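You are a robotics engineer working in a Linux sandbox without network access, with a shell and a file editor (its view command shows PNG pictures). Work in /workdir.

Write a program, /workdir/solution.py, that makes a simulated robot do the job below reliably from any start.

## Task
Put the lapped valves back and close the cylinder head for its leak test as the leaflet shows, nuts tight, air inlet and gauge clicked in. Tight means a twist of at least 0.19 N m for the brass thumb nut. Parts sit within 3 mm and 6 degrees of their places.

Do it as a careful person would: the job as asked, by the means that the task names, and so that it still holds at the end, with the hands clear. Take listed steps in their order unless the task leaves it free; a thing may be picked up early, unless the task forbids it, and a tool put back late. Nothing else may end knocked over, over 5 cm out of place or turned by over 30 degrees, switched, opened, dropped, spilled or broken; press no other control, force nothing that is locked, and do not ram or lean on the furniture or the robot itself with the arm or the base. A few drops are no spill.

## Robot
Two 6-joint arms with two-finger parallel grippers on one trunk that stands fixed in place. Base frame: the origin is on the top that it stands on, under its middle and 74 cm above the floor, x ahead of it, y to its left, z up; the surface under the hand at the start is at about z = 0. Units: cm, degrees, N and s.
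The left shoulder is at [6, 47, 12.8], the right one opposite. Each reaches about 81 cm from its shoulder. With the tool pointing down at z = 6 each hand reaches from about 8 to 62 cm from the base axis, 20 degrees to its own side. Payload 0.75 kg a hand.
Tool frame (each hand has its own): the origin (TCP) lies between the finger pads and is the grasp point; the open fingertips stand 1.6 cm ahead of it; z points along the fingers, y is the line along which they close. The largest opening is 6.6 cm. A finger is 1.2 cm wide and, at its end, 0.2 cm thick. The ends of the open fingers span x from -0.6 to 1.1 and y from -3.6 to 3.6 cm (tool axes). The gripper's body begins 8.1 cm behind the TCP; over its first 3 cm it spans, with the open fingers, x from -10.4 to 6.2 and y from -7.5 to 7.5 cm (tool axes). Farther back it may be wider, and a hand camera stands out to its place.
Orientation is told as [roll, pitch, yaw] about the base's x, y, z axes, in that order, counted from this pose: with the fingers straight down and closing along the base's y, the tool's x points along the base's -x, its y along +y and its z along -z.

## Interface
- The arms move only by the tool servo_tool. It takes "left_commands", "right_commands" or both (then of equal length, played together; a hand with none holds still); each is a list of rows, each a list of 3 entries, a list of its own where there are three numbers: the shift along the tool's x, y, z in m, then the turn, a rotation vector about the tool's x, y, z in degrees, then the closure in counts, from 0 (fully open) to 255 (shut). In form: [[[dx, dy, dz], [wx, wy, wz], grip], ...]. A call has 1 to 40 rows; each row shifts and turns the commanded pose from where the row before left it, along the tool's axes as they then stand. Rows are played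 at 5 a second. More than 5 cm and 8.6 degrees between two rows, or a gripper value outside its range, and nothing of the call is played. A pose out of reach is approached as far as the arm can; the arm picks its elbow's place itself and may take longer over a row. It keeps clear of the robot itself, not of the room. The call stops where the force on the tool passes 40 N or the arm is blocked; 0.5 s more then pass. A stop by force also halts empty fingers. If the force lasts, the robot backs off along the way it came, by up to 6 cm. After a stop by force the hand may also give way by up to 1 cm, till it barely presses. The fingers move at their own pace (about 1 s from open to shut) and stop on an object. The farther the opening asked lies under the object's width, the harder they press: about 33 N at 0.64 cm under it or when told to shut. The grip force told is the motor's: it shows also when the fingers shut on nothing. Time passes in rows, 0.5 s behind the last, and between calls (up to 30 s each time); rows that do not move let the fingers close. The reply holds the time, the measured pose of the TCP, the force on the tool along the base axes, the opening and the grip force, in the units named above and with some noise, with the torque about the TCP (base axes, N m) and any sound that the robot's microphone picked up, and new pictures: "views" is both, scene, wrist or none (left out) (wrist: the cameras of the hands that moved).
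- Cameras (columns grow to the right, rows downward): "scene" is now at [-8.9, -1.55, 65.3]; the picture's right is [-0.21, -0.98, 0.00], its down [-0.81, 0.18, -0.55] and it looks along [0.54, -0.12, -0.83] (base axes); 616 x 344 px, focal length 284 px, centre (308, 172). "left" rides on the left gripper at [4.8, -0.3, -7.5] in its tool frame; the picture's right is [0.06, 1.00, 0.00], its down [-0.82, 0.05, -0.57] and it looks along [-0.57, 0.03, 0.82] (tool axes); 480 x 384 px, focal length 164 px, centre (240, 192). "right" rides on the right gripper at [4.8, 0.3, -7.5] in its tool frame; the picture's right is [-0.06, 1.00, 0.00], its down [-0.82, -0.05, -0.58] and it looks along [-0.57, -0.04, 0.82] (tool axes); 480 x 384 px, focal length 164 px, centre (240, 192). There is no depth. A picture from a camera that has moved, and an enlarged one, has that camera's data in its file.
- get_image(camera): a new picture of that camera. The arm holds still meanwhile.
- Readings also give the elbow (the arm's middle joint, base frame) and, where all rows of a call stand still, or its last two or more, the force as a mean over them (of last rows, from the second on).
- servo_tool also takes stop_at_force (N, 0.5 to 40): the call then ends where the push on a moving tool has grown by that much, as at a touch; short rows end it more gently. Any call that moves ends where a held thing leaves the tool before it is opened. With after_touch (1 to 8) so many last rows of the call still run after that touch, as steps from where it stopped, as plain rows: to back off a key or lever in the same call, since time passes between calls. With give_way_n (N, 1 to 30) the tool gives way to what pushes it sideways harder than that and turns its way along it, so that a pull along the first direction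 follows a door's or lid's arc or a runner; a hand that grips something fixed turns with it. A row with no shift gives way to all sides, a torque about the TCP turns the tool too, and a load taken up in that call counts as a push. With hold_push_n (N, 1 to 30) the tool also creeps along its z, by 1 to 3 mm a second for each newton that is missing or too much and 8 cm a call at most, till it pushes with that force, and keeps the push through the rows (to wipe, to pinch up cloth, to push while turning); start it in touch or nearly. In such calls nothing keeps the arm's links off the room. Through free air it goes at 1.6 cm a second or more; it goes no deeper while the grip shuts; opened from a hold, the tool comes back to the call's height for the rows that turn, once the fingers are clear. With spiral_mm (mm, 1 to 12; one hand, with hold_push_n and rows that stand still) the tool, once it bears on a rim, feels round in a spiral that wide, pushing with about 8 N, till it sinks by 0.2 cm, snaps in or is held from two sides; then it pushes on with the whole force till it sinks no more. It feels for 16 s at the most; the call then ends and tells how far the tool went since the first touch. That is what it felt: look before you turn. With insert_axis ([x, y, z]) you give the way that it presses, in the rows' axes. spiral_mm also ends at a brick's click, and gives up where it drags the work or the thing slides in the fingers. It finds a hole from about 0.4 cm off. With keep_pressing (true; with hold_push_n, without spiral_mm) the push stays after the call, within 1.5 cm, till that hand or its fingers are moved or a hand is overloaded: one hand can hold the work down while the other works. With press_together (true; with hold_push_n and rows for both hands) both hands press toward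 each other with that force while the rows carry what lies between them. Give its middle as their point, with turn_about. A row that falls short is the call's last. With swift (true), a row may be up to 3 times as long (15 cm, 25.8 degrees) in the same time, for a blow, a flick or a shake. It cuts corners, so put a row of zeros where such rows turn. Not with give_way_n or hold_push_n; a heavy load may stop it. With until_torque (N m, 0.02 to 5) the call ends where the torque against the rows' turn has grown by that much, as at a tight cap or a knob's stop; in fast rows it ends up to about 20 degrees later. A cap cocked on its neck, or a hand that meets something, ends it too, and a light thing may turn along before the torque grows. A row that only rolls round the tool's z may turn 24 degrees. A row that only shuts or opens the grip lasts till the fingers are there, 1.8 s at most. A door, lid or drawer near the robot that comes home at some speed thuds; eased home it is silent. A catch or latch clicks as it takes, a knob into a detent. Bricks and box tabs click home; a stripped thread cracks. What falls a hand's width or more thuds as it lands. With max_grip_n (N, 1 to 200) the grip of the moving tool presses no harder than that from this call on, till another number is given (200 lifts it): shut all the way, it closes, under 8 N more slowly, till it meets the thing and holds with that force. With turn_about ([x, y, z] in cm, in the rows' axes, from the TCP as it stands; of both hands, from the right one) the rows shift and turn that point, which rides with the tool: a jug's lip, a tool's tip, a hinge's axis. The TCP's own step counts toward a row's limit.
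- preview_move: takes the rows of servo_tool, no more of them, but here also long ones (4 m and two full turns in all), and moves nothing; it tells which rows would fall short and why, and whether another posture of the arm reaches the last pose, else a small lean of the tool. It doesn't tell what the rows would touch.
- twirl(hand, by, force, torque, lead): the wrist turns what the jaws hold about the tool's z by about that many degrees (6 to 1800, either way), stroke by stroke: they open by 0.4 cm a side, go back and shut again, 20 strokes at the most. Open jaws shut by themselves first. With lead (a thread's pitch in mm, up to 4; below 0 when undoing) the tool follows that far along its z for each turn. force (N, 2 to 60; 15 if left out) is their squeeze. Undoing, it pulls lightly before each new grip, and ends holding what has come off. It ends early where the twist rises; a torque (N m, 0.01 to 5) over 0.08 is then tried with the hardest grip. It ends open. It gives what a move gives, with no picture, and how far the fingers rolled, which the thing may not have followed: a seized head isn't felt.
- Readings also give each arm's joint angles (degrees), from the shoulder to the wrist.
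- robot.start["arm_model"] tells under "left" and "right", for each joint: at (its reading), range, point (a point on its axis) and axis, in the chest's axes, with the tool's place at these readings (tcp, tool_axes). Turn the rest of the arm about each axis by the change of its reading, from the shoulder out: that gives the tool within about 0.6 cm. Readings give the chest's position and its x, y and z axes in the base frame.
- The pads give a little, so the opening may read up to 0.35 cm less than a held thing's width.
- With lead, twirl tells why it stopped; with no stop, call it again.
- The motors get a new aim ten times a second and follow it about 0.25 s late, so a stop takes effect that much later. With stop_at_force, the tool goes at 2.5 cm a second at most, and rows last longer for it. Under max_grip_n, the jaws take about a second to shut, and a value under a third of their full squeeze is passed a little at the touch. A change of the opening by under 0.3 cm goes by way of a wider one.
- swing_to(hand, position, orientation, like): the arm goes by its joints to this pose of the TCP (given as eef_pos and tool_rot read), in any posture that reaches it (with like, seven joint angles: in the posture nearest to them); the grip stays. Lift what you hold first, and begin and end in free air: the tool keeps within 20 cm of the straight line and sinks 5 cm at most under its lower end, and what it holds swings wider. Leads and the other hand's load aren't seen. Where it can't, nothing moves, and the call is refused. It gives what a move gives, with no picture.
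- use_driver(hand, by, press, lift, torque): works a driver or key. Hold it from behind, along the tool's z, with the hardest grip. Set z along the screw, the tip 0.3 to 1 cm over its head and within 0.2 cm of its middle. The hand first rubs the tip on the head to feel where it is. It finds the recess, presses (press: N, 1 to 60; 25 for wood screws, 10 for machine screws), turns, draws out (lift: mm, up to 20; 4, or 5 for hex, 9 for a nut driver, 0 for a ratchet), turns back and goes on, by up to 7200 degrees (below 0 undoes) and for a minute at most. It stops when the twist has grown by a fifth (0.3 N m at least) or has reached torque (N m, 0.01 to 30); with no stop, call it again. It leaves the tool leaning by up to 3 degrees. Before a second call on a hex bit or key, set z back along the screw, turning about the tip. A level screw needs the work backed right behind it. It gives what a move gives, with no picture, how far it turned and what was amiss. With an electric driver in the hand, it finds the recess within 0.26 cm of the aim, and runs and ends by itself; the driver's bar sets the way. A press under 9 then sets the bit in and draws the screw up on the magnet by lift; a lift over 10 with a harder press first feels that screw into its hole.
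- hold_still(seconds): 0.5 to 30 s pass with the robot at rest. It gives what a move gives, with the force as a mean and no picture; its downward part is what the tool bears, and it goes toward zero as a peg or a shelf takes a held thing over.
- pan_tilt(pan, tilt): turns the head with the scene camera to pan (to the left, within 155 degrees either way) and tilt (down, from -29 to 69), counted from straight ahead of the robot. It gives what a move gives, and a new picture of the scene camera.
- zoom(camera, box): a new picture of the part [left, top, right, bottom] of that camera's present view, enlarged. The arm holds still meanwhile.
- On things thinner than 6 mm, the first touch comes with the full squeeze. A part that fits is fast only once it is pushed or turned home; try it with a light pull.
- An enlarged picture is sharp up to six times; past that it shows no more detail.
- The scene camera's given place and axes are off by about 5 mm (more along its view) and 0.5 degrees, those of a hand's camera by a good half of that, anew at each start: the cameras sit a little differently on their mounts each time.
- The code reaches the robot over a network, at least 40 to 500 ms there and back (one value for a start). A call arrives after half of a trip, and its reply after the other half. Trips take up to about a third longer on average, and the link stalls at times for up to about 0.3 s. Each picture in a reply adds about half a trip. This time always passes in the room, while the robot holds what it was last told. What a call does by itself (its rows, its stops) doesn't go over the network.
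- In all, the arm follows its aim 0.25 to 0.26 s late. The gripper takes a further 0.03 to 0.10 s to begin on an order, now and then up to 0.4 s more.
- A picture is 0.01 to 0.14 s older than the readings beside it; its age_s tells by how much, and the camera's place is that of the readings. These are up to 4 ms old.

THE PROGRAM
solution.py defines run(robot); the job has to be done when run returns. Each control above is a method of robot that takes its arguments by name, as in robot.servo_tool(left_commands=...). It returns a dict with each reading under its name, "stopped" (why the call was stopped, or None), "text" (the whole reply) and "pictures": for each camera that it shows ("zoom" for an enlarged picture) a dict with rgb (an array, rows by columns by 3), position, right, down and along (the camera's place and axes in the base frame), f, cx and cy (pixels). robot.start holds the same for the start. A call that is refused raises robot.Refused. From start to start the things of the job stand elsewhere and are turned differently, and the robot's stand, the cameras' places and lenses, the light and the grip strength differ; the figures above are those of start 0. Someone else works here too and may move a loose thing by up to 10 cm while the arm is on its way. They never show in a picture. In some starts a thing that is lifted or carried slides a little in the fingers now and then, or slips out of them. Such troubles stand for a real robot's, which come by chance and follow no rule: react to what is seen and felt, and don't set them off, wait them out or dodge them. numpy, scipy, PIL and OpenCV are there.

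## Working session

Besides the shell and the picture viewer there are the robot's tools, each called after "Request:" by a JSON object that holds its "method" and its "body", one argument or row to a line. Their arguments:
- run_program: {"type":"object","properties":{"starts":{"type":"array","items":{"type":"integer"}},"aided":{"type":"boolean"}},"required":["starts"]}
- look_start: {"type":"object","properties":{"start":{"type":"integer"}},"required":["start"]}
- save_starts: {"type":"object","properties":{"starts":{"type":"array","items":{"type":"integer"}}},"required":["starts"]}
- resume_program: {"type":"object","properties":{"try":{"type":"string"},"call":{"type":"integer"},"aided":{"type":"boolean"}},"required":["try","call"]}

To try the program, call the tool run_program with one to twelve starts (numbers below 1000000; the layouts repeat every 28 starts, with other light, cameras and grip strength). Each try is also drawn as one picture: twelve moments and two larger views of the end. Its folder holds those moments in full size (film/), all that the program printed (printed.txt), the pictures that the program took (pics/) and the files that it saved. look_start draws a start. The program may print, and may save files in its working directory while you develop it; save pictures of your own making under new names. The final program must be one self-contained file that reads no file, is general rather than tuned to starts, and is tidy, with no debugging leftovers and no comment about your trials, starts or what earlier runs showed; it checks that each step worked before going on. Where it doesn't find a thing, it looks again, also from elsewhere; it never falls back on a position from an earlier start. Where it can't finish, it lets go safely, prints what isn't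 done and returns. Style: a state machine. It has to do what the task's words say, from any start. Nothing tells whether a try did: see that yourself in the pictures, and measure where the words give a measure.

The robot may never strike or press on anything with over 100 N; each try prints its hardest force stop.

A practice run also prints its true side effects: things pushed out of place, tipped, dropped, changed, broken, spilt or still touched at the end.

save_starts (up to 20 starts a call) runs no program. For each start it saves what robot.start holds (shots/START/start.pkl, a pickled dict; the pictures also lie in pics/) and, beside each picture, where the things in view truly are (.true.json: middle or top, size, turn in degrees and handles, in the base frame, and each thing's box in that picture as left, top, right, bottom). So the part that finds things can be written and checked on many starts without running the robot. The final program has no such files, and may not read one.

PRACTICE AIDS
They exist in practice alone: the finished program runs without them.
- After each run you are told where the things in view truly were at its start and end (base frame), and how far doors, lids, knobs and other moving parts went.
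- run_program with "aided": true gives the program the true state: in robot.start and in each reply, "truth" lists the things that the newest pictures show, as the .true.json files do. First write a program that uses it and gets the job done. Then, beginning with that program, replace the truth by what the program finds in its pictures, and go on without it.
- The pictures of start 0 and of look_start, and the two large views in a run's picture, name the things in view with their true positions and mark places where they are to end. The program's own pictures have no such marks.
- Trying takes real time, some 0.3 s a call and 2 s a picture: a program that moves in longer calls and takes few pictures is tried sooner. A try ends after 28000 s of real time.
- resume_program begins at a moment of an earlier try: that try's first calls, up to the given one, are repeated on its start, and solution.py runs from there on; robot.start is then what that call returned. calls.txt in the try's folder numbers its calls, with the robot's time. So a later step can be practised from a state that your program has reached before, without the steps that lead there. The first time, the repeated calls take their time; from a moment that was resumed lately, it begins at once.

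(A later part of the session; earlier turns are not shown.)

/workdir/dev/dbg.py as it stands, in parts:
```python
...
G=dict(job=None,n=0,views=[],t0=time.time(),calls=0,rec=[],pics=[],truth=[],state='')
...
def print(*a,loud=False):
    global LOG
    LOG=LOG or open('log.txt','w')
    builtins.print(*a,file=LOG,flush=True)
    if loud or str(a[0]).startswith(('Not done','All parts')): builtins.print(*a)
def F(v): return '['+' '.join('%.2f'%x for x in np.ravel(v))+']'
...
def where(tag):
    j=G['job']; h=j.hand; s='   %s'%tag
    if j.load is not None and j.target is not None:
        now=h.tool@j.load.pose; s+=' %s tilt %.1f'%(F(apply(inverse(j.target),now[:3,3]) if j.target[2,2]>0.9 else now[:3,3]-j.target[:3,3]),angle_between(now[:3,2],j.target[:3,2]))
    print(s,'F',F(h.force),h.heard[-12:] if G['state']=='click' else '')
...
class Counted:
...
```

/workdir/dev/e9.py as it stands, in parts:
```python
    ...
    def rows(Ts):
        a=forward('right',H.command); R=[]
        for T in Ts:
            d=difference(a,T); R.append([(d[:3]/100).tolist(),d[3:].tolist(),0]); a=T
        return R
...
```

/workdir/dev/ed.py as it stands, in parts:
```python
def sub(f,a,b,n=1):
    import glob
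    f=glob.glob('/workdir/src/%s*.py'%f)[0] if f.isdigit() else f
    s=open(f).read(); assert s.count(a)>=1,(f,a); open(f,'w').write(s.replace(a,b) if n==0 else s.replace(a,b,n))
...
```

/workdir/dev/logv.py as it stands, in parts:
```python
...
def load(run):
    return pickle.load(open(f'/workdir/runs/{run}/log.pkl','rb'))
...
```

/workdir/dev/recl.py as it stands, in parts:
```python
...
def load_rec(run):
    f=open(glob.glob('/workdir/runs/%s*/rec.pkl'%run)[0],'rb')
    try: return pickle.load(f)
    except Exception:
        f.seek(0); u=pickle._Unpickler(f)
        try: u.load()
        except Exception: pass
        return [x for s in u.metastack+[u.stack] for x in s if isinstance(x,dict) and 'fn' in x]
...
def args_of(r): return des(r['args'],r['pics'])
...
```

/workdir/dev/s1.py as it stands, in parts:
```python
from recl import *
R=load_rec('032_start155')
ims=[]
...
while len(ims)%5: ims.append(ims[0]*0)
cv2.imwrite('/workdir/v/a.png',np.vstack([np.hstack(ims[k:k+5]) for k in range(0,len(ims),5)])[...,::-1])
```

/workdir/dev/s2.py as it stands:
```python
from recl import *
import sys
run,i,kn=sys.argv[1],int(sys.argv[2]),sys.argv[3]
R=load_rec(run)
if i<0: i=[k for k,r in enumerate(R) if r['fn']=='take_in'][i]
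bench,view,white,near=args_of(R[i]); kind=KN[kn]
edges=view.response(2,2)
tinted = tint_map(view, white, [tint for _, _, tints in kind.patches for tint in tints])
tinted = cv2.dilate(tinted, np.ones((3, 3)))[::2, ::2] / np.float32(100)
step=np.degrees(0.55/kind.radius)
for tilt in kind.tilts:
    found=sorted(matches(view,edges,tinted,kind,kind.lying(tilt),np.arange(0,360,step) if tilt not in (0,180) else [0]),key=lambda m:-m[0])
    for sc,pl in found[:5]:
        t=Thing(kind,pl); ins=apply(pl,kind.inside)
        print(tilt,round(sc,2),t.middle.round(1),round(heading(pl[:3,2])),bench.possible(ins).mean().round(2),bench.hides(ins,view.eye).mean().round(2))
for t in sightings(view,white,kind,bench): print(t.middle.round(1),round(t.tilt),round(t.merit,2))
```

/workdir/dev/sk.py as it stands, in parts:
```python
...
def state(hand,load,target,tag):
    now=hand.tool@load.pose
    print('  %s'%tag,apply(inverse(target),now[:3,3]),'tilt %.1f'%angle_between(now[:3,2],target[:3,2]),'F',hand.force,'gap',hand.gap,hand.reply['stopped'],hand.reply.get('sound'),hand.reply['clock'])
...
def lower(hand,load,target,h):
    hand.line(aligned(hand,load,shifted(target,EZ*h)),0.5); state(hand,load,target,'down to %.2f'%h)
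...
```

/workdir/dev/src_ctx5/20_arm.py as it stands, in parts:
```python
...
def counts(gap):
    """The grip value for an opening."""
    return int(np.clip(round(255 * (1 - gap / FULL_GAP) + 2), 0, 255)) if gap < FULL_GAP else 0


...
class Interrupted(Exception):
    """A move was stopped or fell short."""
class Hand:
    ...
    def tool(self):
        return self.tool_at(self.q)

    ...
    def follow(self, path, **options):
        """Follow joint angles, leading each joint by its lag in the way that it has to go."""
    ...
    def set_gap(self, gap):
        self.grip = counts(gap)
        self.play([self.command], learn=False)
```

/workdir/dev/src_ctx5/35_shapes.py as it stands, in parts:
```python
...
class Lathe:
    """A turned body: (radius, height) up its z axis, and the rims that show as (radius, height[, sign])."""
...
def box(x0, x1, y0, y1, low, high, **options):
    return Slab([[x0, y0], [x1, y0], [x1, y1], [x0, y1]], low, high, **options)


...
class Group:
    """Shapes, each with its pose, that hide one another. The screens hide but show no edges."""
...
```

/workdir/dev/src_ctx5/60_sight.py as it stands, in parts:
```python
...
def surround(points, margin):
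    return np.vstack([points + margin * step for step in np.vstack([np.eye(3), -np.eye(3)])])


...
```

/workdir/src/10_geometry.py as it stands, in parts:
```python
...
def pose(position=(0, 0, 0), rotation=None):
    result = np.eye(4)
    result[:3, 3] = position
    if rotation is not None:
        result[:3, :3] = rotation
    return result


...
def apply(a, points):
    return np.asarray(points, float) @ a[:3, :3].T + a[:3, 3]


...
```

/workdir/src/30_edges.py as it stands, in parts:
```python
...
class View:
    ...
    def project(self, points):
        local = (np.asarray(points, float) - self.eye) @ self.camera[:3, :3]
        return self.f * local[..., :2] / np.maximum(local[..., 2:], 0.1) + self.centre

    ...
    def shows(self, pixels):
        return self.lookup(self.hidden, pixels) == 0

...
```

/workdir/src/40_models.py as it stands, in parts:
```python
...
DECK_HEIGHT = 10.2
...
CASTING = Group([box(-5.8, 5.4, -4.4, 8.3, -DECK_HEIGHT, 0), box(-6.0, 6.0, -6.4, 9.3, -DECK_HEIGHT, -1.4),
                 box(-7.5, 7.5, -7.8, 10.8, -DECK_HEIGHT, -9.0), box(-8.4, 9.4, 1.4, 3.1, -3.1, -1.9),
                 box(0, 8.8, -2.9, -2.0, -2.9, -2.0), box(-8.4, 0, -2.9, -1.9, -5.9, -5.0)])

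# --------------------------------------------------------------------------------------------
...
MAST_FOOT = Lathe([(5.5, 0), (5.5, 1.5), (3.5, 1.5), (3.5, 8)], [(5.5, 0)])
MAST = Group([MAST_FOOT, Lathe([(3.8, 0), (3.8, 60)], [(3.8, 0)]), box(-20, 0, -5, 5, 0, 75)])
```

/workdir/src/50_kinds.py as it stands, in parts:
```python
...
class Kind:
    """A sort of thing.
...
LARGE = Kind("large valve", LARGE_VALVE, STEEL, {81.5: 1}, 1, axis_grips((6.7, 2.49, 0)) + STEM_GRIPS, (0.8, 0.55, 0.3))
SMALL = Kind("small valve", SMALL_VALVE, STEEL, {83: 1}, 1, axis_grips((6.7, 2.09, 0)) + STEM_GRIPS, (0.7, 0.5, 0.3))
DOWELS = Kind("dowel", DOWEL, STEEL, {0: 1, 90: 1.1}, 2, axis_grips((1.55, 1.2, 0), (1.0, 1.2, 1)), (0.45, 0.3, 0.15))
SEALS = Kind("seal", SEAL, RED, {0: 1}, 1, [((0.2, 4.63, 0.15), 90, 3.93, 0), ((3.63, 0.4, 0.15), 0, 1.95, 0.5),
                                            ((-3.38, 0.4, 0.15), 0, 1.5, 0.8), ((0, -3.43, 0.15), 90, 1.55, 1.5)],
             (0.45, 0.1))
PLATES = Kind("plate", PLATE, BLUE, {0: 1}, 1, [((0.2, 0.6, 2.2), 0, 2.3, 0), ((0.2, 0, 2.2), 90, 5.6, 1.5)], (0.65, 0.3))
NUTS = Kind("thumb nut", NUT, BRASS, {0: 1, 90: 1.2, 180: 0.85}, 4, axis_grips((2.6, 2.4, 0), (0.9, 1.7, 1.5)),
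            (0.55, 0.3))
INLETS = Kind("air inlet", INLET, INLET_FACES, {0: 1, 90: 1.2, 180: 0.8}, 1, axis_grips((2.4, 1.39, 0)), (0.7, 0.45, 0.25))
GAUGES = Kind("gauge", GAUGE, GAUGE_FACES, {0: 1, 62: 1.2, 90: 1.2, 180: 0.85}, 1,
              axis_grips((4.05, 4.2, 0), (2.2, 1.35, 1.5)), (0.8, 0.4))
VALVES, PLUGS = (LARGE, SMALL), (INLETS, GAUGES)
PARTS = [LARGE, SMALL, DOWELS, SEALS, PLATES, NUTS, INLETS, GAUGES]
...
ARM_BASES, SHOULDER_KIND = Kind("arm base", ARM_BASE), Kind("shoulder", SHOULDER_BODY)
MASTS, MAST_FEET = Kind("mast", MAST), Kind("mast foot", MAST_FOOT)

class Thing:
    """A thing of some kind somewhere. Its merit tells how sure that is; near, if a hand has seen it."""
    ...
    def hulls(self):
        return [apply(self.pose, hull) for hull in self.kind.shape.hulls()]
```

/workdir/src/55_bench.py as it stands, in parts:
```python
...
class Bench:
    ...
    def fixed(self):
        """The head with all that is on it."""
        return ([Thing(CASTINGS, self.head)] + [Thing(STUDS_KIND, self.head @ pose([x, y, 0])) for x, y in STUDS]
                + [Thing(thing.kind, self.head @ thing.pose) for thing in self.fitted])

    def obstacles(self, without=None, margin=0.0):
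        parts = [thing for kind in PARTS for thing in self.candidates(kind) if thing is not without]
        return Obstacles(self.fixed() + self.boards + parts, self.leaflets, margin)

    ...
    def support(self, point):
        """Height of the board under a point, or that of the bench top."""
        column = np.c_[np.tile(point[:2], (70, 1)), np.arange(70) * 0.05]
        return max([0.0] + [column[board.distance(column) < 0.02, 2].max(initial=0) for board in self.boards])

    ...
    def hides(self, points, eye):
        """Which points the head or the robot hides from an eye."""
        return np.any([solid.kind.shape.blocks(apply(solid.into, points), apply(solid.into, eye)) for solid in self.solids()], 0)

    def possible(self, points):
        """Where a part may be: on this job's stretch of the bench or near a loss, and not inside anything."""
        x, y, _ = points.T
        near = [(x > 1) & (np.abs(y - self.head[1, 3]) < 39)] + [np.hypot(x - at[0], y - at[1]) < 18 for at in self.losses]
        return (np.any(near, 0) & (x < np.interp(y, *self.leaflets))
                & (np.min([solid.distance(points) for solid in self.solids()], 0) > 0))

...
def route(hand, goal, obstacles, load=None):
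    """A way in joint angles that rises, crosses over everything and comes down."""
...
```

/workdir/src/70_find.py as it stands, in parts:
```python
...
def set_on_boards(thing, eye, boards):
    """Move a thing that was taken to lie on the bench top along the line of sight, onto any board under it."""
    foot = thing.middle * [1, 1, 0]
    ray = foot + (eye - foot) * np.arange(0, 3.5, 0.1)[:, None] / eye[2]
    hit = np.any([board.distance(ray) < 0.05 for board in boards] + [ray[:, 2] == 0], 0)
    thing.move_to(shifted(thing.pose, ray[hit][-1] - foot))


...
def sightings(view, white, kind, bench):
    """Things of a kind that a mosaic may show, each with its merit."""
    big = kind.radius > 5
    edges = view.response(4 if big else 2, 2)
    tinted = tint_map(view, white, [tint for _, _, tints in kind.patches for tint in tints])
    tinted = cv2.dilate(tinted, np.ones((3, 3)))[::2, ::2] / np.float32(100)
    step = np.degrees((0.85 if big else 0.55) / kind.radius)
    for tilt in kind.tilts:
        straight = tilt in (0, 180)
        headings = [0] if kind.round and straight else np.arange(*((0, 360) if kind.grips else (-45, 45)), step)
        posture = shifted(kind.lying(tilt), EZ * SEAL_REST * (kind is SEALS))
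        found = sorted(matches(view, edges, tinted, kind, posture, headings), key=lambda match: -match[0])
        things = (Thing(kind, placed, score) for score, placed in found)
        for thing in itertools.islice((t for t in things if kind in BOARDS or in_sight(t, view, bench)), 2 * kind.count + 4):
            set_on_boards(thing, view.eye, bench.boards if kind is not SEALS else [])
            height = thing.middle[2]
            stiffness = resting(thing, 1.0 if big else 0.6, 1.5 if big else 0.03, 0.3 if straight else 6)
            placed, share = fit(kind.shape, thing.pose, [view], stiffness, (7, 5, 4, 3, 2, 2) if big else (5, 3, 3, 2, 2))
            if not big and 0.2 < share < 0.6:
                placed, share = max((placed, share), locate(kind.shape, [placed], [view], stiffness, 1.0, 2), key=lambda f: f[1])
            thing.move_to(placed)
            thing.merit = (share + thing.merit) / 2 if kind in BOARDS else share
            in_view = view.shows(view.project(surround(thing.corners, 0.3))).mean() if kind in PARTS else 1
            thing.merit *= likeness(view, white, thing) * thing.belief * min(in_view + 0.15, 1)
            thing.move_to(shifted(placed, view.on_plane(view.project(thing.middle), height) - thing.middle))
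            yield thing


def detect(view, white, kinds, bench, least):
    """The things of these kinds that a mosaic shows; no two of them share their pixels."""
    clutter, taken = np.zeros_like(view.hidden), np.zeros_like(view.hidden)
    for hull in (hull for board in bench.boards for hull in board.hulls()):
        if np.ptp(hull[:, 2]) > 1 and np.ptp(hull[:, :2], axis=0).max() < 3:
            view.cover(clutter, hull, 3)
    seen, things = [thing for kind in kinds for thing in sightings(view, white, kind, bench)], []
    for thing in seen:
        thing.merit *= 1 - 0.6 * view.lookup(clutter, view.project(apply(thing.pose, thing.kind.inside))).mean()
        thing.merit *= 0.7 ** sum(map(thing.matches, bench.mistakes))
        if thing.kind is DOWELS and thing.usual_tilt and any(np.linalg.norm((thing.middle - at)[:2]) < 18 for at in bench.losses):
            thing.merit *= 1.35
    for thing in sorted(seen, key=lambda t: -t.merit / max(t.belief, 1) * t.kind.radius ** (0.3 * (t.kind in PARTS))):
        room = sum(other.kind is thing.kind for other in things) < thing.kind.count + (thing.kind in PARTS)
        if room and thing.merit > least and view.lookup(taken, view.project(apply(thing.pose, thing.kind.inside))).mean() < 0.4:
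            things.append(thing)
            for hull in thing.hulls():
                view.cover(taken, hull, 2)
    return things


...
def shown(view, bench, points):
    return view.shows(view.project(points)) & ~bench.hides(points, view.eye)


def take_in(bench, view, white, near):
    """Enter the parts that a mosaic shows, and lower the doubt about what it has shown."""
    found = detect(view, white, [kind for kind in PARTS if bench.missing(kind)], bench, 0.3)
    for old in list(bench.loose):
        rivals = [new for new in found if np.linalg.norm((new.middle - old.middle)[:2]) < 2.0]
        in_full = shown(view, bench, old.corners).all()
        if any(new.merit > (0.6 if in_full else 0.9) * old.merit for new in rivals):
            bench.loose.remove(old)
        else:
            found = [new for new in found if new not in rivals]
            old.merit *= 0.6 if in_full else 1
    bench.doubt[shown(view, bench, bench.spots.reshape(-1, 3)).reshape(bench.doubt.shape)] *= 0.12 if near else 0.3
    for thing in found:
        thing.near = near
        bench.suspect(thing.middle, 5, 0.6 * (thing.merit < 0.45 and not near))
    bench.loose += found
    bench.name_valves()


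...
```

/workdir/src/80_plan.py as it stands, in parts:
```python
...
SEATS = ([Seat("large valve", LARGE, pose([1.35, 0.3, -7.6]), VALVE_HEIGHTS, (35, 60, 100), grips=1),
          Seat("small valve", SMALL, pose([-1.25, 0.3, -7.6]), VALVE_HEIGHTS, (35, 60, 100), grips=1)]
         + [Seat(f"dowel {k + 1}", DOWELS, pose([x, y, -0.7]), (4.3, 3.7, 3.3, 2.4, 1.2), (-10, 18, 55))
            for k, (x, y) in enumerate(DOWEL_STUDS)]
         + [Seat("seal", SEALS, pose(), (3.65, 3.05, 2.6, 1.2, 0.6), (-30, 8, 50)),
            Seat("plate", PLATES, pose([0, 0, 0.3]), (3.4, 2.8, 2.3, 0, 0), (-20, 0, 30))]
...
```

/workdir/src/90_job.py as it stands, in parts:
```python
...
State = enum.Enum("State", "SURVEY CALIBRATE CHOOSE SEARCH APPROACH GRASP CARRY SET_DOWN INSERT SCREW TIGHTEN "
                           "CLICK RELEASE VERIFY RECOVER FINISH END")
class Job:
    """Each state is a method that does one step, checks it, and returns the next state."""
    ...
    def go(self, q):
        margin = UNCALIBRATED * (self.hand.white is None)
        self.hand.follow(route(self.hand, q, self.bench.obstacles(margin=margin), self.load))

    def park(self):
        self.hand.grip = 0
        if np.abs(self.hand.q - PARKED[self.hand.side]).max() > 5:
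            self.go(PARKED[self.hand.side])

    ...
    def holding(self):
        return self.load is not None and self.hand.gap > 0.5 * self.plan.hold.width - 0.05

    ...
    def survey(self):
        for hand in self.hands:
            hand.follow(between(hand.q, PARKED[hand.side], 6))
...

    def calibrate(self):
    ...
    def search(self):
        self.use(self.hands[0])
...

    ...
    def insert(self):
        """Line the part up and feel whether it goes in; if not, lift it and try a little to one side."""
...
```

```bash
cd /workdir/dev && ls && cat dbg.py | head -150 && cat > s3.py <<'E'
from recl import *
ims=[]
for run in ['032_start155','032_start153']:
  R=load_rec(run)
  for i,r in enumerate(R):
    if r['fn']!='take_in': continue
    bench,view,white,near=args_of(r)
    if not near: continue
    for x,y in [(6.2,9.6),(-6.2,9.6),(6.2,-6.6),(-6.2,-6.6)]:
        p=apply(bench.head,np.array([[x,y,-8.5]]))
        if view.shows(view.project(surround(p,0.8))).all() and not bench.hides(p+[0,0,.1],view.eye).any():
            g=np.stack(np.meshgrid(np.linspace(2,-2,160),np.linspace(2,-2,160),indexing='ij'),-1).reshape(-1,2)
            P=apply(bench.head,np.c_[g+[x,y],np.full(len(g),-8.5)])
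            px=view.project(P).reshape(160,160,2).astype(np.float32)
            im=cv2.remap(view.rgb,px[...,0],px[...,1],cv2.INTER_LINEAR)
            cv2.circle(im,(80,80),26,(255,0,0),1); cv2.putText(im,'%g %g'%(x,y),(3,15),0,0.5,(255,255,0)); ims.append(im)
ims=ims[:16]
while len(ims)%8: ims.append(ims[0]*0)
cv2.imwrite('/workdir/v/a.png',np.vstack([np.hstack(ims[k:k+8]) for k in range(0,len(ims),8)])[...,::-1])
E
python3 s3.py
```

```text
arm0.py
b.sh
base0.py
dbg.py
dm.py
e0.pkl
e1.py
e10.py
e11.py
e12.py
e13.py
e2.py
e3.py
e31.py
e32.py
e4.py
e5.py
e6.py
e7.py
e8.py
e9.py
ed.py
head.pkl
headfit.py
heads.pkl
kin0.py
lg.sh
lib.py
logv.py
m1.py
m10.py
m11.py
m12.py
m13.py
m14.py
m15.py
m16.py
m17.py
m18.py
m19.py
m2.py
m20.py
m3.py
m4.py
m5.py
m6.py
m7.py
m8.py
m9.py
mon.sh
mont.py
n1.py
n2.py
n3.py
n4.py
p1.py
p2.py
p3.py
p4.py
p5.py
p6.py
p7.py
plate.pkl
q1.py
q2.py
q3.py
q4.py
q5.py
q6.py
q7.py
r1.py
r2.py
r3.py
r4.py
r5.py
rec.py
recl.py
s1.py
s2.py
sk.py
src_ctx3
src_ctx4
src_ctx5
truth.py
tt.py
x.sh


# ======== development wrapper ========
import pickle, time, traceback, builtins
np.set_printoptions(precision=2,suppress=True,linewidth=200)
G=dict(job=None,n=0,views=[],t0=time.time(),calls=0,rec=[],pics=[],truth=[],state='')
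LOG=None
def print(*a,loud=False):
    global LOG
    LOG=LOG or open('log.txt','w')
    builtins.print(*a,file=LOG,flush=True)
    if loud or str(a[0]).startswith(('Not done','All parts')): builtins.print(*a)
def F(v): return '['+' '.join('%.2f'%x for x in np.ravel(v))+']'
def show(tag,view,items,scale=1):
    m=(255*(view.rgb/255.)**0.8).astype(np.uint8)
    m[view.hidden>0]=(m[view.hidden>0]*0.8+np.array([0,0,30])).astype(np.uint8)
    cols=[(0,255,0),(255,0,255),(0,255,255),(255,255,0),(255,0,0)]
    for k,(shape,T) in enumerate(items):
        for u in outline(shape,T,view)[1]:
            cv2.circle(m,tuple(int(v) for v in np.rint(u*16)),10,cols[k%5],-1,cv2.LINE_AA,4)
    cv2.imwrite('d%03d_%s.jpg'%(G['n'],tag),m[...,::-1],[cv2.IMWRITE_JPEG_QUALITY,85]); G['n']+=1
    return 'd%d'%(G['n']-1)
def ser(x):
    if isinstance(x,Thing): return ('T',x.kind.name,x.pose.copy(),x.merit,x.near)
    if isinstance(x,Kind): return ('K',x.name)
    if isinstance(x,Bench): return ('B',{k:ser(v) for k,v in vars(x).items() if k!='spots'})
    if isinstance(x,Hand): return ('H',x.side,x.q.copy(),x.errors.copy(),x.gap,x.white)
    if isinstance(x,Hold): return ('O',dict(vars(x)))
    if isinstance(x,View): return ('V',cv2.imencode('.png',x.rgb)[1],cv2.imencode('.png',x.hidden)[1],x.f,x.centre,x.camera)
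    if isinstance(x,list): return [ser(v) for v in x]
    if isinstance(x,tuple): return ('U',[ser(v) for v in x])
    return x.copy() if isinstance(x,np.ndarray) else x
def wrap_fn(name,after,before=None,record=True):
    old=globals()[name]
    def new(*a,**k):
        b=before(*a,**k) if before else None
        if record: args=ser(list(a)); first=len(G['pics']); n=G['n']
        r=old(*a,**k); after(r,b,*a,**k)
        if record: G['rec'].append(dict(fn=name,n=n,args=args,pics=G['pics'][first:],truth=G['truth'],state=G['state']))
        return r
    globals()[name]=new
def true_off(kind,middle):
    key=kind.name.split()[-1]
    c=[np.array(x['centre']) for x in G['truth'] if key==x['name'].split()[-1] and 'centre' in x]
    return ' true'+F(min((p-middle for p in c),key=np.linalg.norm)) if c else ''
wrap_fn('snapshot',lambda r,b,*a,**k:G['views'].append(r) or G['views'].__delitem__(slice(0,-3)),record=False)
def _a(r,b,hand,bench,thing):
    v,s=r
    if s is None: print('   look: NOT FOUND',thing.kind.name,F(thing.middle),true_off(thing.kind,thing.middle),show('look',v,[(thing.kind.shape,thing.pose)]))
    else: print('   look',s.kind.name,'d',F(s.middle-thing.middle),'z %.2f tilt %.0f merit %.2f'%(s.middle[2],s.tilt,s.merit),show('look',v,[(s.kind.shape,s.pose)]))
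wrap_fn('see_part',_a)
def _a(r,b,hand,bench,thing,v1):
    v=G['views'][-1]
    print('   look2',r,F(thing.middle-b),'%.2f'%fit(thing.kind.shape,thing.pose,[v],leeway(.01,.01),(2,))[1],true_off(thing.kind,thing.middle),show('look2',v,[(thing.kind.shape,thing.pose)]))
wrap_fn('see_part_again',_a,lambda h,b,t,v:t.middle.copy())
def _a(r,b,hand,load,hold):
    v=G['views'][-1]
    print('   held',F(apply(load.pose,hold.centre)-apply(b,hold.centre)),F(turn_of(load.pose@inverse(b))),'%.2f gap %.2f'%(r,hand.gap),true_off(load.kind,apply(hand.tool,load.middle)),show('held',v,[(load.kind.shape,hand.tool@load.pose)]))
wrap_fn('see_load',_a,lambda h,l,o:l.pose.copy())
def _a(r,b,hand,bench,screen):
    v,H=r; shape=Group([bench.assembly()],[(screen.kind.shape,inverse(bench.head)@screen.pose)]); G['site']=r
    if G['state']=='verify': return
    print('   site',F(difference(bench.head,H)),'%.2f n%d'%(fit(shape,H,[v],leeway(.01,.01),(2,))[1],len(outline(shape,H,v)[0])),show('site',v,[(shape,H)]))
wrap_fn('see_head',_a)
def _a(r,b,hand,bench,kind,place,*rest):
    v,H=G['site']
    print('   fitted',F(difference(place,r[0])),'%.2f'%r[1],true_off(kind,apply(H@r[0],kind.middle)),show('fitted',v,[(Group([kind.shape],[(bench.assembly(),inverse(r[0]))]),H@r[0])]))
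wrap_fn('see_fitted',_a)
def _a(r,b,bench,view,white,near):
    new=[t for t in bench.loose if t not in b]
    print('   seen',' | '.join('%s %s t%.0f %.2f'%(t.kind.name,F(t.middle),t.tilt,t.merit) for t in new),'leaf %.1f'%bench.leaflets[1].min(),show('seen',view,[(t.kind.shape,t.pose) for t in new+bench.boards]))
wrap_fn('take_in',_a,lambda bench,*a:list(bench.loose))
def wrap_method(cls,name,after):
    old=getattr(cls,name)
    def new(self,*a,**k):
        try: return old(self,*a,**k)
        finally: after(self,*a,**k)
    setattr(cls,name,new)
def where(tag):
    j=G['job']; h=j.hand; s='   %s'%tag
    if j.load is not None and j.target is not None:
        now=h.tool@j.load.pose; s+=' %s tilt %.1f'%(F(apply(inverse(j.target),now[:3,3]) if j.target[2,2]>0.9 else now[:3,3]-j.target[:3,3]),angle_between(now[:3,2],j.target[:3,2]))
    print(s,'F',F(h.force),h.heard[-12:] if G['state']=='click' else '')
wrap_method(Hand,'trim',lambda s,*a:where('trim'))
wrap_method(Hand,'sink',lambda s,*a:where('sunk'))
wrap_method(Job,'lower_to',lambda s,h,*a:where('down %.1f'%h))
def _l(s,target,*a,**k):
    e=difference(s.tool,target)
    if np.linalg.norm(e[:3])>0.35 or np.linalg.norm(e[3:])>2: print('   line off',F(e),'lag',F(s.lag[:,0]),F(s.lag[:,1]))
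wrap_method(Hand,'line',_l)
def _r(s,angle,gap,**k):
    if angle>0: print('   roll %d q5 %.1f tip %s tw %.2f gap %.2f %.0fN'%(angle,s.q[5],F(apply(s.tool,[0,0,1.6])-G['job'].target[:3,3]),s.twist,s.gap,s.reply[s.side+'_grip_force']),F(s.force),'STOP' if s.reply['stopped'] else '')
wrap_method(Hand,'roll',_r)
def _c(s):
    m=s.misfit(s.hand.errors)
    print('   cal',s.hand.side,len(s.of_fingers),len(s.of_head),'rms %.2f'%np.sqrt(np.mean(m**2)),F(s.hand.errors),s.hand.white)
wrap_method(Calibration,'run',_c)
def state_wrap(name):
    old=getattr(Job,name)
    def new(self):
        G['job']=self; G['state']=name
        t=max(h.reply['clock'] for h in self.hands)
        print('%s t=%.0f c=%d real=%.0f'%(name.upper(),t,G['calls'],time.time()-G['t0']))
        if name=='grasp':
            h=self.hand; p=self.plan; print('   at',F(apply(inverse(h.tool),apply(p.thing.pose,p.hold.centre))-apply(inverse(p.hold.tool),p.hold.centre)),F(h.force))
        if name=='choose': G['rec'].append(dict(fn='choose',n=G['n'],call=G['calls'],args=ser([self.bench,self.hands]),todo=[s.name for s in self.todo],pics=[],truth=G['truth']))
        try: r=old(self)
        except Interrupted: print('   text:',[l for l in self.hand.reply['text'].split('\n') if not l.startswith(('left_','right_','chest','head','clock'))],F(self.hand.tool[:3,3]),F(self.hand.q),F(self.hand.force)); raise
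        except self.robot.Refused as e: print('   REFUSED',e); raise
        except Exception: print(traceback.format_exc(),loud=True); raise
        if name=='choose' and self.plan is not None and r in (State.APPROACH,State.CALIBRATE):
            p=self.plan; print('   plan %s %s -> %s %s lean %.0f z%.1f depth %.2f cost %.1f'%(p.thing.kind.name,F(p.thing.middle),p.seat.name,p.hand.side,p.hold.lean,p.hold.centre[2],p.hold.style[2],p.cost))
        if name=='grasp' and self.load is None: print('   GAP WRONG')
        if t>G.get('limit',1700) or time.time()-G['t0']>2400: print('Not done: dev time limit at',name,len(self.todo),'left'); return State.END
        return r
    setattr(Job,name,new)
for _s in State:
    if _s is not State.END: state_wrap(_s.name.lower())
class Counted:
    def __init__(s,r): s.r=r; s.start=r.start; s.Refused=r.Refused
    def __getattr__(s,n):
        def f(**k):
            G['calls']+=1; r=getattr(s.r,n)(**k)
            if r.get('truth'): G['truth']=r['truth']['things'] if isinstance(r['truth'],dict) else r['truth']
            if n=='zoom' and k['camera']!='scene':
                p=dict(r['pictures']['zoom']); p['rgb']=cv2.imencode('.png',p['rgb'])[1]; G['pics'].append(p)
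            if n=='hold_still' and G['state']=='tighten': print('      still %.2f'%r['right_torque'][2])
            if 'heard' in r.get('text','') and G['state']!='click': print('   HEARD',r['text'].partition('heard')[2].split('\n')[0])
            return r
        return f
def run(robot):
    cv2.setNumThreads(1)
    try: Job(Counted(robot)).run()
    finally: pickle.dump(G['rec'],open('rec.pkl','wb'))
```

View /workdir/v/a.png

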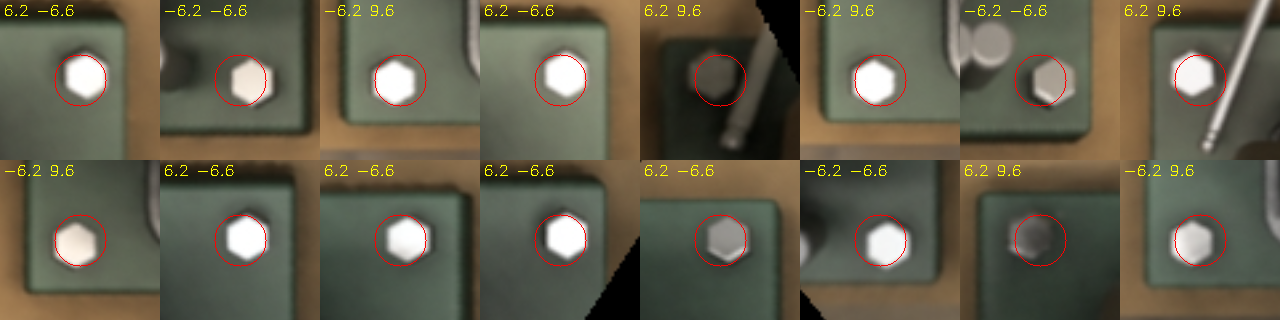

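```bash
cd /workdir && rm -rf dev/src_ctx6 && cp -r src dev/src_ctx6 && cat dev/e31.py; cat dev/ed.py; cat dev/b.sh; cat dev/n1.py dev/n2.py; sed -n 1,60p src/35_shapes.py
```

```text
def run(robot):
    cv2.setNumThreads(1)
    j=Job(Counted(robot)); G['job']=j
    try: collect(j)
    finally: pickle.dump(G['rec'],open('rec.pkl','wb'))
def collect(j):
    dice=np.random.default_rng(int(abs(j.robot.start['right_eef_pos'][0])*1000+j.robot.start['pictures']['scene']['rgb'][50,50].sum()))
    j.survey(); j.calibrate(); j.search(); h,b=j.hand,j.bench; spots=[]
    for n,kind in enumerate([DOWELS,DOWELS,NUTS,INLETS,GAUGES,NUTS]):
        if n>2 and dice.uniform()<0.4: continue
        try:
            seat=[s for s in SEATS if s.kind is kind][0]
            j.plan=cheapest(direct_plan([h],t,seat,b.head,b.obstacles(t),8) for t in b.candidates(kind) if t.merit>0.45)
            if j.plan is None: continue
            if j.approach() is not State.GRASP or j.grasp() is not State.CARRY: continue
            if n==1 and dice.uniform()<0.6:
                T=h.tool; want=apply(b.head,[dice.uniform(-3,3),dice.uniform(-3,4),3.3])
                T=shifted(T,want-apply(T,j.load.pose[:3,3])); q=h.joints_for(T)
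                if joint_margin(q)>3: j.go(q); see_load(h,j.load,j.plan.hold)
            else:
                T=shifted(h.tool,EZ*dice.uniform(4,7))
                opts=[pose(T[:3,3],turn(level(a)*45)@T[:3,:3]) for a in dice.uniform(0,360,12)]
                opts=[o for o in opts if joint_margin(h.joints_for(o))>5 and np.abs(h.joints_for(o)-h.q).max()<80 and b.obstacles().arm_clearance(h,h.joints_for(o),4)>2]
                h.line(T)
                if opts: h.line(opts[0]); see_load(h,j.load,j.plan.hold)
            spots.append(h.tool[:3,3]*[1,1,0]); j.load=None; h.set_gap(6.6); h.line(shifted(h.tool,3*EZ))
        except Interrupted as e: print('stop',e); j.load=None; h.set_gap(6.6)
    y=b.head[1,3]
    for s in spots+[np.array([x,y+dy,0.]) for x,dy in [(12,-13),(12,0),(14,14),(28,20),(43,14),(43,0),(43,-14),(28,-20)]]:
        try: b.suspect(s,8,1); look_over(h,b,s,dice)
        except Interrupted as e: print('stop',e)
    for k in range(2):
        qs=[q for q,sight in camera_postures(h,b.head[:3,3],dice.uniform(19,25),[-0.12,0,1],(0,12),45) if sight[2]<-0.95]
        if qs: j.go(qs[dice.integers(len(qs))]); see_head(h,b,Thing(DOWELS,pose()))
    for t in [t for t in b.loose if t.tilt>30 and t.kind not in VALVES and t.merit>0.33][:6]:
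        try:
            holds=[(o.cost+abs(o.lean-75)/100,o) for o in t.kind.holds(t.pose,np.arange(45,121,15),PAD_MIDDLE,1)]
            hold=next((o for _,o in sorted(holds,key=lambda e:e[0])[:60] if take_cost(h,t,o,b.obstacles(t))<BARRED),None)
            if hold is None or t not in b.loose: continue
            j.plan=Plan(0,h,t,hold,SEATS[0]); b.lose=lambda *a:None
            if j.approach() is State.GRASP and j.grasp() is State.CARRY:
                h.line(shifted(h.tool,-0.9*EZ)); j.load=None; h.set_gap(hold.width+1.4); h.line(backed(h.tool,4))
        except Interrupted as e: print('stop',e); j.load=None; h.set_gap(6.6)
    j.park(); print('All parts collected')
def sub(f,a,b,n=1):
    import glob
    f=glob.glob('/workdir/src/%s*.py'%f)[0] if f.isdigit() else f
    s=open(f).read(); assert s.count(a)>=1,(f,a); open(f,'w').write(s.replace(a,b) if n==0 else s.replace(a,b,n))
def between(f,a,b,new):
    import glob
    f=glob.glob('/workdir/src/%s*.py'%f)[0] if f.isdigit() else f
    s=open(f).read(); i=s.index(a); j=s.index(b,i+1) if b else len(s); open(f,'w').write(s[:i]+new+s[j:])
#!/bin/bash
# build solution.py: b.sh (clean) or b.sh d [extra files] (with the development wrapper)
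cd /workdir
python3 - "$@" <<'P'
import sys,glob
parts=[open(f).read().rstrip('\n') for f in sorted(glob.glob('src/*.py'))]
s='\n\n\n'.join(parts)+'\n'
if len(sys.argv)>1: s+=open('dev/dbg.py').read()+''.join(open(f).read() for f in sys.argv[2:])
open('solution.py','w').write(s)
P
python3 -m py_compile solution.py && python3 -c "import solution" && (python3 -m pyflakes solution.py 2>/dev/null; true)
# offline survey on saved tiles
from lib import *
from m15 import KINDS
from multiprocessing import Pool
def tiles_of(s): return pickle.load(open(sorted(glob.glob('/workdir/runs/02[567]_start%d/tiles.pkl'%s))[-1],'rb'))
def alltruth(s):
    d={}
    for x in tiles_of(s)[2]+truth(s%28):
        if not any(y['name']==x['name'] and np.linalg.norm(np.subtract(x['centre'],y['centre']))<0.5 for y in d.values()): d[x['name'],tuple(x['centre'])]=x
    return list(d.values())
class Fake:
    def __init__(s,k): s.lens,s.out,_=tiles_of(k); s.i=0
    def pan_tilt(s,**k): return {'pictures':{'scene':s.lens}}
    def zoom(s,**k): s.i+=1; return {'pictures':{'zoom':s.out[(s.i-1)%len(s.out)]}}
def work(s):
    cv2.setNumThreads(1)
    b=Bench(); t0=time.time(); ok=survey_scene(Fake(s),b,0,0); dt=time.time()-t0; H=b.head
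    off=np.r_[H[:2,3]-[28.3,round((H[1,3]+15.2)/5)*5-15.2],0]
    out='%d %.0fs head y %.0f leaf %.1f boards %d'%(s,dt,H[1,3],b.leaflets[1].min(),len(b.boards))
    f=[t for k in PARTS for t in b.candidates(k)]
    for x in alltruth(s):
        if KINDS.get(x['name']) not in PARTS: continue
        d=[np.linalg.norm((t.middle-off-x['centre'])[:2]) for t in f]+[9]; k=int(np.argmin(d))
        if d[k]<1.8:
            t=f.pop(k)
            if t.kind is not KINDS[x['name']] or abs(t.tilt-x['tilt'])>15 or t.merit<0.45 or abs(t.middle[2]-x['centre'][2])>0.6: out+='\n   ODD %s %s tilt %d as %s tilt %d z %.1f %.2f'%(x['name'],x['centre'],x['tilt'],t.kind.name,t.tilt,t.middle[2],t.merit)
        else: out+=' | MISS %s %s %.1f'%(x['name'].split()[-1],x['centre'][:2],b.doubt.ravel()[np.argmin(np.linalg.norm(b.spots.reshape(-1,3)-x['centre'],axis=1))])
    for t in f:
        if t.merit>0.42: out+='\n   FALSE %s %s tilt %d %.2f'%(t.kind.name,t.middle-off,t.tilt,t.merit)
    pickle.dump((H,b.leaflets,[(t.kind.name,t.pose,t.merit) for t in b.boards+b.loose],b.doubt),open('/tmp/bench%d.pkl'%s,'wb'))
    return out
if __name__=='__main__':
    for o in Pool(2).imap(work,[int(a) for a in sys.argv[1:]] or range(28,56)): print(o,flush=True)
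# offline planner on all layouts
from n1 import *
NAMES={k.name:k for k in PARTS+BOARDS}
def from_truth(x,off):
    k=KINDS[x['name']]; c=np.array(x['centre'])+off; R=turn(EZ*(x['yaw']+90))
    if k.round:
        R=np.eye(3)
        if x['tilt']>5: R=turn(EZ*(x['yaw']-90))@turn(EY*x['tilt'])
    return Thing(k,pose(c-R@k.middle,R))
def true_bench(s):
    H,leaf,things,doubt=pickle.load(open('/tmp/bench%d.pkl'%s,'rb'))
    b=Bench(); b.head=H; b.leaflets=leaf; f=[Thing(NAMES[n],p,m) for n,p,m in things]
    b.boards=[t for t in f if t.kind in BOARDS]; f=[t for t in f if t.kind in PARTS]
    off=np.r_[H[:2,3]-[28.3,round((H[1,3]+15.2)/5)*5-15.2],0]
    for x in alltruth(s):
        if KINDS.get(x['name']) not in PARTS: continue
        t=from_truth(x,off)
        if x['tilt']>5 and x['tilt']<170:
            m=[u for u in f if np.linalg.norm(u.middle-t.middle)<1.5 and abs(u.tilt-t.tilt)<15]
            if m:
                R=turn(EZ*heading(m[0].pose[:3,2]))@turn(EY*x['tilt']); t=Thing(t.kind,pose(t.middle-R@t.kind.middle,R))
        b.loose.append(t)
    return b
class R0: start=pickle.load(open('/workdir/shots/0/start.pkl','rb'))
def work(s):
    cv2.setNumThreads(1)
    b=true_bench(s); hands=[Hand(R0,'right'),Hand(R0,'left')]; out='%d(y%.0f):'%(s,b.head[1,3]); T=time.time()
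    for h in hands: h.errors[16:18]=b.head[:2,3]-[28.3,round((b.head[1,3]+15.2)/5)*5-15.2]
    for seat in SEATS:
        if not b.candidates(seat.kind): out+=' none:'+seat.name; b.fitted.append(Thing(seat.kind,seat.pose)); continue
        for k in range(4):
            t0=time.time(); p=cheapest(plan_for(hands,t,seat,b) for t in b.candidates(seat.kind)); dt=time.time()-t0
            if p is None:
                t=b.candidates(seat.kind)[0]; out+='\n   FAIL %s %s tilt %.0f %.0fs\n'%(seat.name,t.middle,t.tilt,dt); b.loose.remove(t); break
            odd=p.seat is not seat or p.cost>6 or p.hand.side=='left' or dt>8
            if odd: out+='\n   %s %s tilt %.0f -> %s %s lean %.0f cost %.1f %.0fs'%(seat.name,p.thing.middle,p.thing.tilt,p.seat.name,p.hand.side,p.hold.lean,p.cost,dt)
            b.loose.remove(p.thing)
            if p.seat is seat: break
            b.loose.append(Thing(seat.kind,b.head@p.seat.pose))
        b.fitted.append(Thing(seat.kind,seat.pose))
    return out+' [%.0fs]'%(time.time()-T)
if __name__=='__main__':
    for o in Pool(2).imap(work,[int(a) for a in sys.argv[1:]] or range(28,56)): print(o,flush=True)
# --------------------------------------------------------------------------------------------
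# Shapes. edges(eye) gives points, tangents and signs (1: darker on the tangent's left, 0: either)
# of what an eye can see; blocks(points, eye) tells which points the shape hides from it.
# --------------------------------------------------------------------------------------------


def ring(centre, radius, sign=0, pitch=0.2):
    count = max(int(2 * np.pi * radius / pitch), 12)
    angles = (np.arange(count) + 0.5) * 2 * np.pi / count
    out = np.c_[np.cos(angles), np.sin(angles), np.zeros(count)]
    return np.asarray(centre) + radius * out, np.cross(EZ, out), np.full(count, sign)


def stroke(a, b, sign=0, pitch=0.2, trim=0.0, count=None):
    a, b = np.asarray(a, float), np.asarray(b, float)
    way = unit(b - a)
    a, b = a + trim * way, b - trim * way
    count = count or max(int(np.linalg.norm(b - a) / pitch + 0.5), 1)
    return a + (b - a) * (np.arange(count)[:, None] + 0.5) / count, np.tile(way, (count, 1)), np.full(count, sign)


def joined(pieces):
    return tuple(np.concatenate(column) for column in zip(*pieces))


def chosen(piece, keep):
    return tuple(column[keep] for column in piece)


class Lathe:
    """A turned body: (radius, height) up its z axis, and the rims that show as (radius, height[, sign])."""

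    def __init__(self, profile, rims, pitch=0.15):
        self.radii, self.heights = np.array(profile, float).T
        self.rims = joined([ring([0, 0, z], r, *sign, pitch=pitch) for r, z, *sign in rims])
        self.pitch = pitch

    def radius(self, z):
        return np.interp(z, self.heights, self.radii, left=-1, right=-1)

    def flanks(self, eye):
        out, pieces = max(np.hypot(eye[0], eye[1]), 1e-6), []
        for r0, z0, r1, z1 in zip(self.radii, self.heights, self.radii[1:], self.heights[1:]):
            if z1 - z0 < 0.12:
                continue
            cosine = (r0 + (r1 - r0) / (z1 - z0) * (eye[2] - z0)) / out
            for side in (1, -1) if abs(cosine) < 0.95 else ():
                way = level(heading(eye) + side * np.degrees(np.arccos(cosine)))
                pieces.append(stroke(way * r0 + EZ * z0, way * r1 + EZ * z1, count=int((z1 - z0) / self.pitch) + 1))
        return pieces

    def edges(self, eye):
        piece = joined([self.rims] + self.flanks(eye))
        return chosen(piece, ~self.blocks(piece[0], eye))

    def blocks(self, points, eye, skin=0.025):
        way = eye - points
        levels = np.r_[self.heights[:-1] + skin, self.heights[1:] - skin]
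        nearest = -(points[:, :2] * way[:, :2]).sum(1) / np.maximum((way[:, :2] ** 2).sum(1), 1e-9)
        rise = np.where(np.abs(way[:, 2:]) < 1e-6, 1e-6, way[:, 2:])
```

```bash
cd /workdir && cat > /tmp/e.py <<'E'
import sys; sys.path.insert(0,'dev')
from ed import *
sub('40','''                 box(-7.5, 7.5, -7.8, 10.8, -DECK_HEIGHT, -9.0), box(-8.4, 9.4, 1.4, 3.1, -3.1, -1.9),
                 box(0, 8.8, -2.9, -2.0, -2.9, -2.0), box(-8.4, 0, -2.9, -1.9, -5.9, -5.0)])
''','''                 box(-8.4, 9.4, 1.4, 3.1, -3.1, -1.9), box(0, 8.8, -2.9, -2.0, -2.9, -2.0),
                 box(-8.4, 0, -2.9, -1.9, -5.9, -5.0)])
BOLT = Lathe([(0.55, -9.6), (0.55, -8.5)], [(0.55, -8.5)], 0.3)
BASE_PLATE = Group([box(-7.5, 7.5, -7.9, 10.9, -DECK_HEIGHT, -9.0)]
                   + [(BOLT, pose([x, y, 0])) for x in (-6.3, 6.3) for y in (-6.75, 9.75)])
''')
sub('50','''MASTS, MAST_FEET = Kind("mast", MAST), Kind("mast foot", MAST_FOOT)''','''MASTS, MAST_FEET, BASE_PLATES = Kind("mast", MAST), Kind("mast foot", MAST_FOOT), Kind("base plate", BASE_PLATE)''')
sub('55','''    def obstacles(self, without=None, margin=0.0):''','''    def supports(self):
        """What a part may lie on, besides the bench top."""
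        return self.boards + [Thing(BASE_PLATES, self.head)]

    def obstacles(self, without=None, margin=0.0):''')
sub('55','self.fixed() + self.boards + parts','self.fixed() + self.supports() + parts')
sub('55','.max(initial=0) for board in self.boards])','.max(initial=0) for board in self.supports()])')
sub('55','(x < np.interp(y, *self.leaflets))','(x < np.interp(y, *self.leaflets) + 1.2)')
sub('70','set_on_boards(thing, view.eye, bench.boards if kind is not SEALS else [])','set_on_boards(thing, view.eye, bench.supports() if kind in PARTS and kind is not SEALS else [])')
sub('70','for board in bench.boards for hull in board.hulls()','for board in bench.supports() for hull in board.hulls()')
sub('70','''    bench.doubt[shown(view, bench, bench.spots.reshape(-1, 3)).reshape(bench.doubt.shape)] *= 0.12 if near else 0.3
''','''    covered = shown(view, bench, bench.spots.reshape(-1, 3)).reshape(bench.doubt.shape)
    bench.doubt *= np.where(ndimage.binary_erosion(covered, np.ones((3, 3)), border_value=1), 0.12, np.where(covered, 0.55, 1))
''')
E
python3 /tmp/e.py && dev/b.sh d && cd dev && python3 s2.py 032_start155 73 "small valve" | tail -7; python3 s2.py 032_start153 -44 gauge | tail -22
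```

```text
83 0.22 [35.5 -8.3  0.7] -112 1.0 0.0
[ 35.6 -11.7   0.7] 77 0.4
[ 35.3 -11.8   0.7] 91 0.47
[ 35.5 -23.6   1.9] 82 0.18
[ 43.1 -21.3   0.7] 82 0.18
[35.4 -8.2  0.7] 91 0.15
[ 43.5 -23.1   0.7] 84 0.13
90 0.21 [ 34.1 -16.6   2.1] 0 1.0 0.04
90 0.21 [57.  -9.3  2.1] -99 0.04 0.0
180 0.29 [ 54.5 -13.3   2.5] 0 0.83 0.0
180 0.28 [ 54.7 -13.1   2.5] 0 0.83 0.0
180 0.16 [ 35.8 -17.1   2.5] 0 0.75 0.21
180 0.15 [57.4 -9.7  2.5] 0 0.17 0.0
180 0.13 [57.4 -9.8  2.5] 0 0.17 0.0
[ 52.8 -13.3   2.5] 0 0.15
[ 55.6 -13.4   1.6] 59 0.22
[ 55.6 -13.3   1.6] 59 0.13
[ 55.1 -14.3   1.6] 64 0.12
[ 54.7 -12.1   1.6] 58 0.12
[ 54.4 -14.5   1.6] 63 0.09
[ 55.4 -12.8   1.6] 60 0.18
[ 54.1 -14.    2.1] 90 0.07
[ 55.3 -13.9   2.1] 89 0.05
[ 34.6 -16.3   3.3] 93 0.04
[ 55.3 -12.5   2.1] 90 0.05
[ 55.8 -12.9   2.1] 88 0.08
[ 53.3 -12.3   2.1] 90 0.06
[ 54.5 -13.3   2.5] 180 0.15
[ 54.8 -13.2   2.5] 180 0.12
```

```bash
cd /workdir && cat > dev/e33.py <<'E'

# ---- practice: let parts fall on the way and see whether they are got back
KINDS_TRIED=[[GAUGES,INLETS,NUTS,DOWELS,SEALS,PLATES,LARGE,SMALL,NUTS,DOWELS]]
EXC=[]
def _ex(thing): return any(np.linalg.norm((thing.middle-p)[:2])<1.3 for p in EXC)
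_dp,_pf=direct_plan,plan_for
def direct_plan(hands,thing,*a): return None if _ex(thing) else _dp(hands,thing,*a)
def plan_for(hands,thing,*a): return None if _ex(thing) else _pf(hands,thing,*a)
class Done(BaseException): pass
def run(robot):
    cv2.setNumThreads(1)
    j=Job(Counted(robot)); G['job']=j; G['limit']=9999
    try: drops(j)
    finally: pickle.dump(G['rec'],open('rec.pkl','wb'))
def drops(j):
    dice=np.random.default_rng(int(abs(j.robot.start['right_eef_pos'][0])*1000+j.robot.start['pictures']['scene']['rgb'][50,50].sum()))
    j.survey(); j.calibrate(); j.search(); b=j.bench; go=j.go; n=dict(drops=0); out=[]
    def falling(q):
        h=j.hand
        if j.load is None or j.plan.seat not in SEATS: return go(q)
        if n['drops']==0: EXC[:]=[t.middle for t in b.loose if t.kind is j.load.kind or (t.kind in VALVES and j.load.kind in VALVES)]
        path=route(h,q,b.obstacles(),j.load); k=min(int(dice.integers(4,9)),len(path)-1)
        send=h.send
        def opened(rows,command,learn,**o):
            for r in rows[k:]: r[2]=counts(j.plan.hold.width+0.8)
            return send(rows,command,False,**o)
        h.send=opened
        try: h.follow(path[:k+3])
        finally: del h.send
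        h.set_gap(0); n['drops']+=1
        print('DROP',j.load.kind.name,F(h.tool[:3,3]))
        raise Interrupted('let fall')
    j.go=falling
    for kind in KINDS_TRIED[0]:
        seat=[s for s in SEATS if s.kind is kind][0]
        j.todo=[seat]; j.rounds=j.troubles=0; n['drops']=0; EXC[:]=[]; state=State.CHOOSE; looks=0; t0=G['calls']
        while state not in (State.END,State.FINISH) and j.rounds<11 and j.troubles<6:
            if n['drops']==2 and state is State.CHOOSE:
                j.search(); break
            try: state=getattr(j,state.name.lower())()
            except Exception as e:
                print(f"{state.name.lower()}: {e}"); j.troubles+=1; state=State.RECOVER
        if j.holding(): j.load=None; j.hand.set_gap(6.6)
        out.append('%s:%s/%d'%(kind.name.split()[-1],['none','LOST','ok'][n['drops']],j.rounds)); print('RESULT',out[-1])
        if state is State.END: break
    j.load=None; j.park(); print('All parts',' '.join(out))
E
dev/b.sh d dev/e33.py
```

```text
(no output)
```

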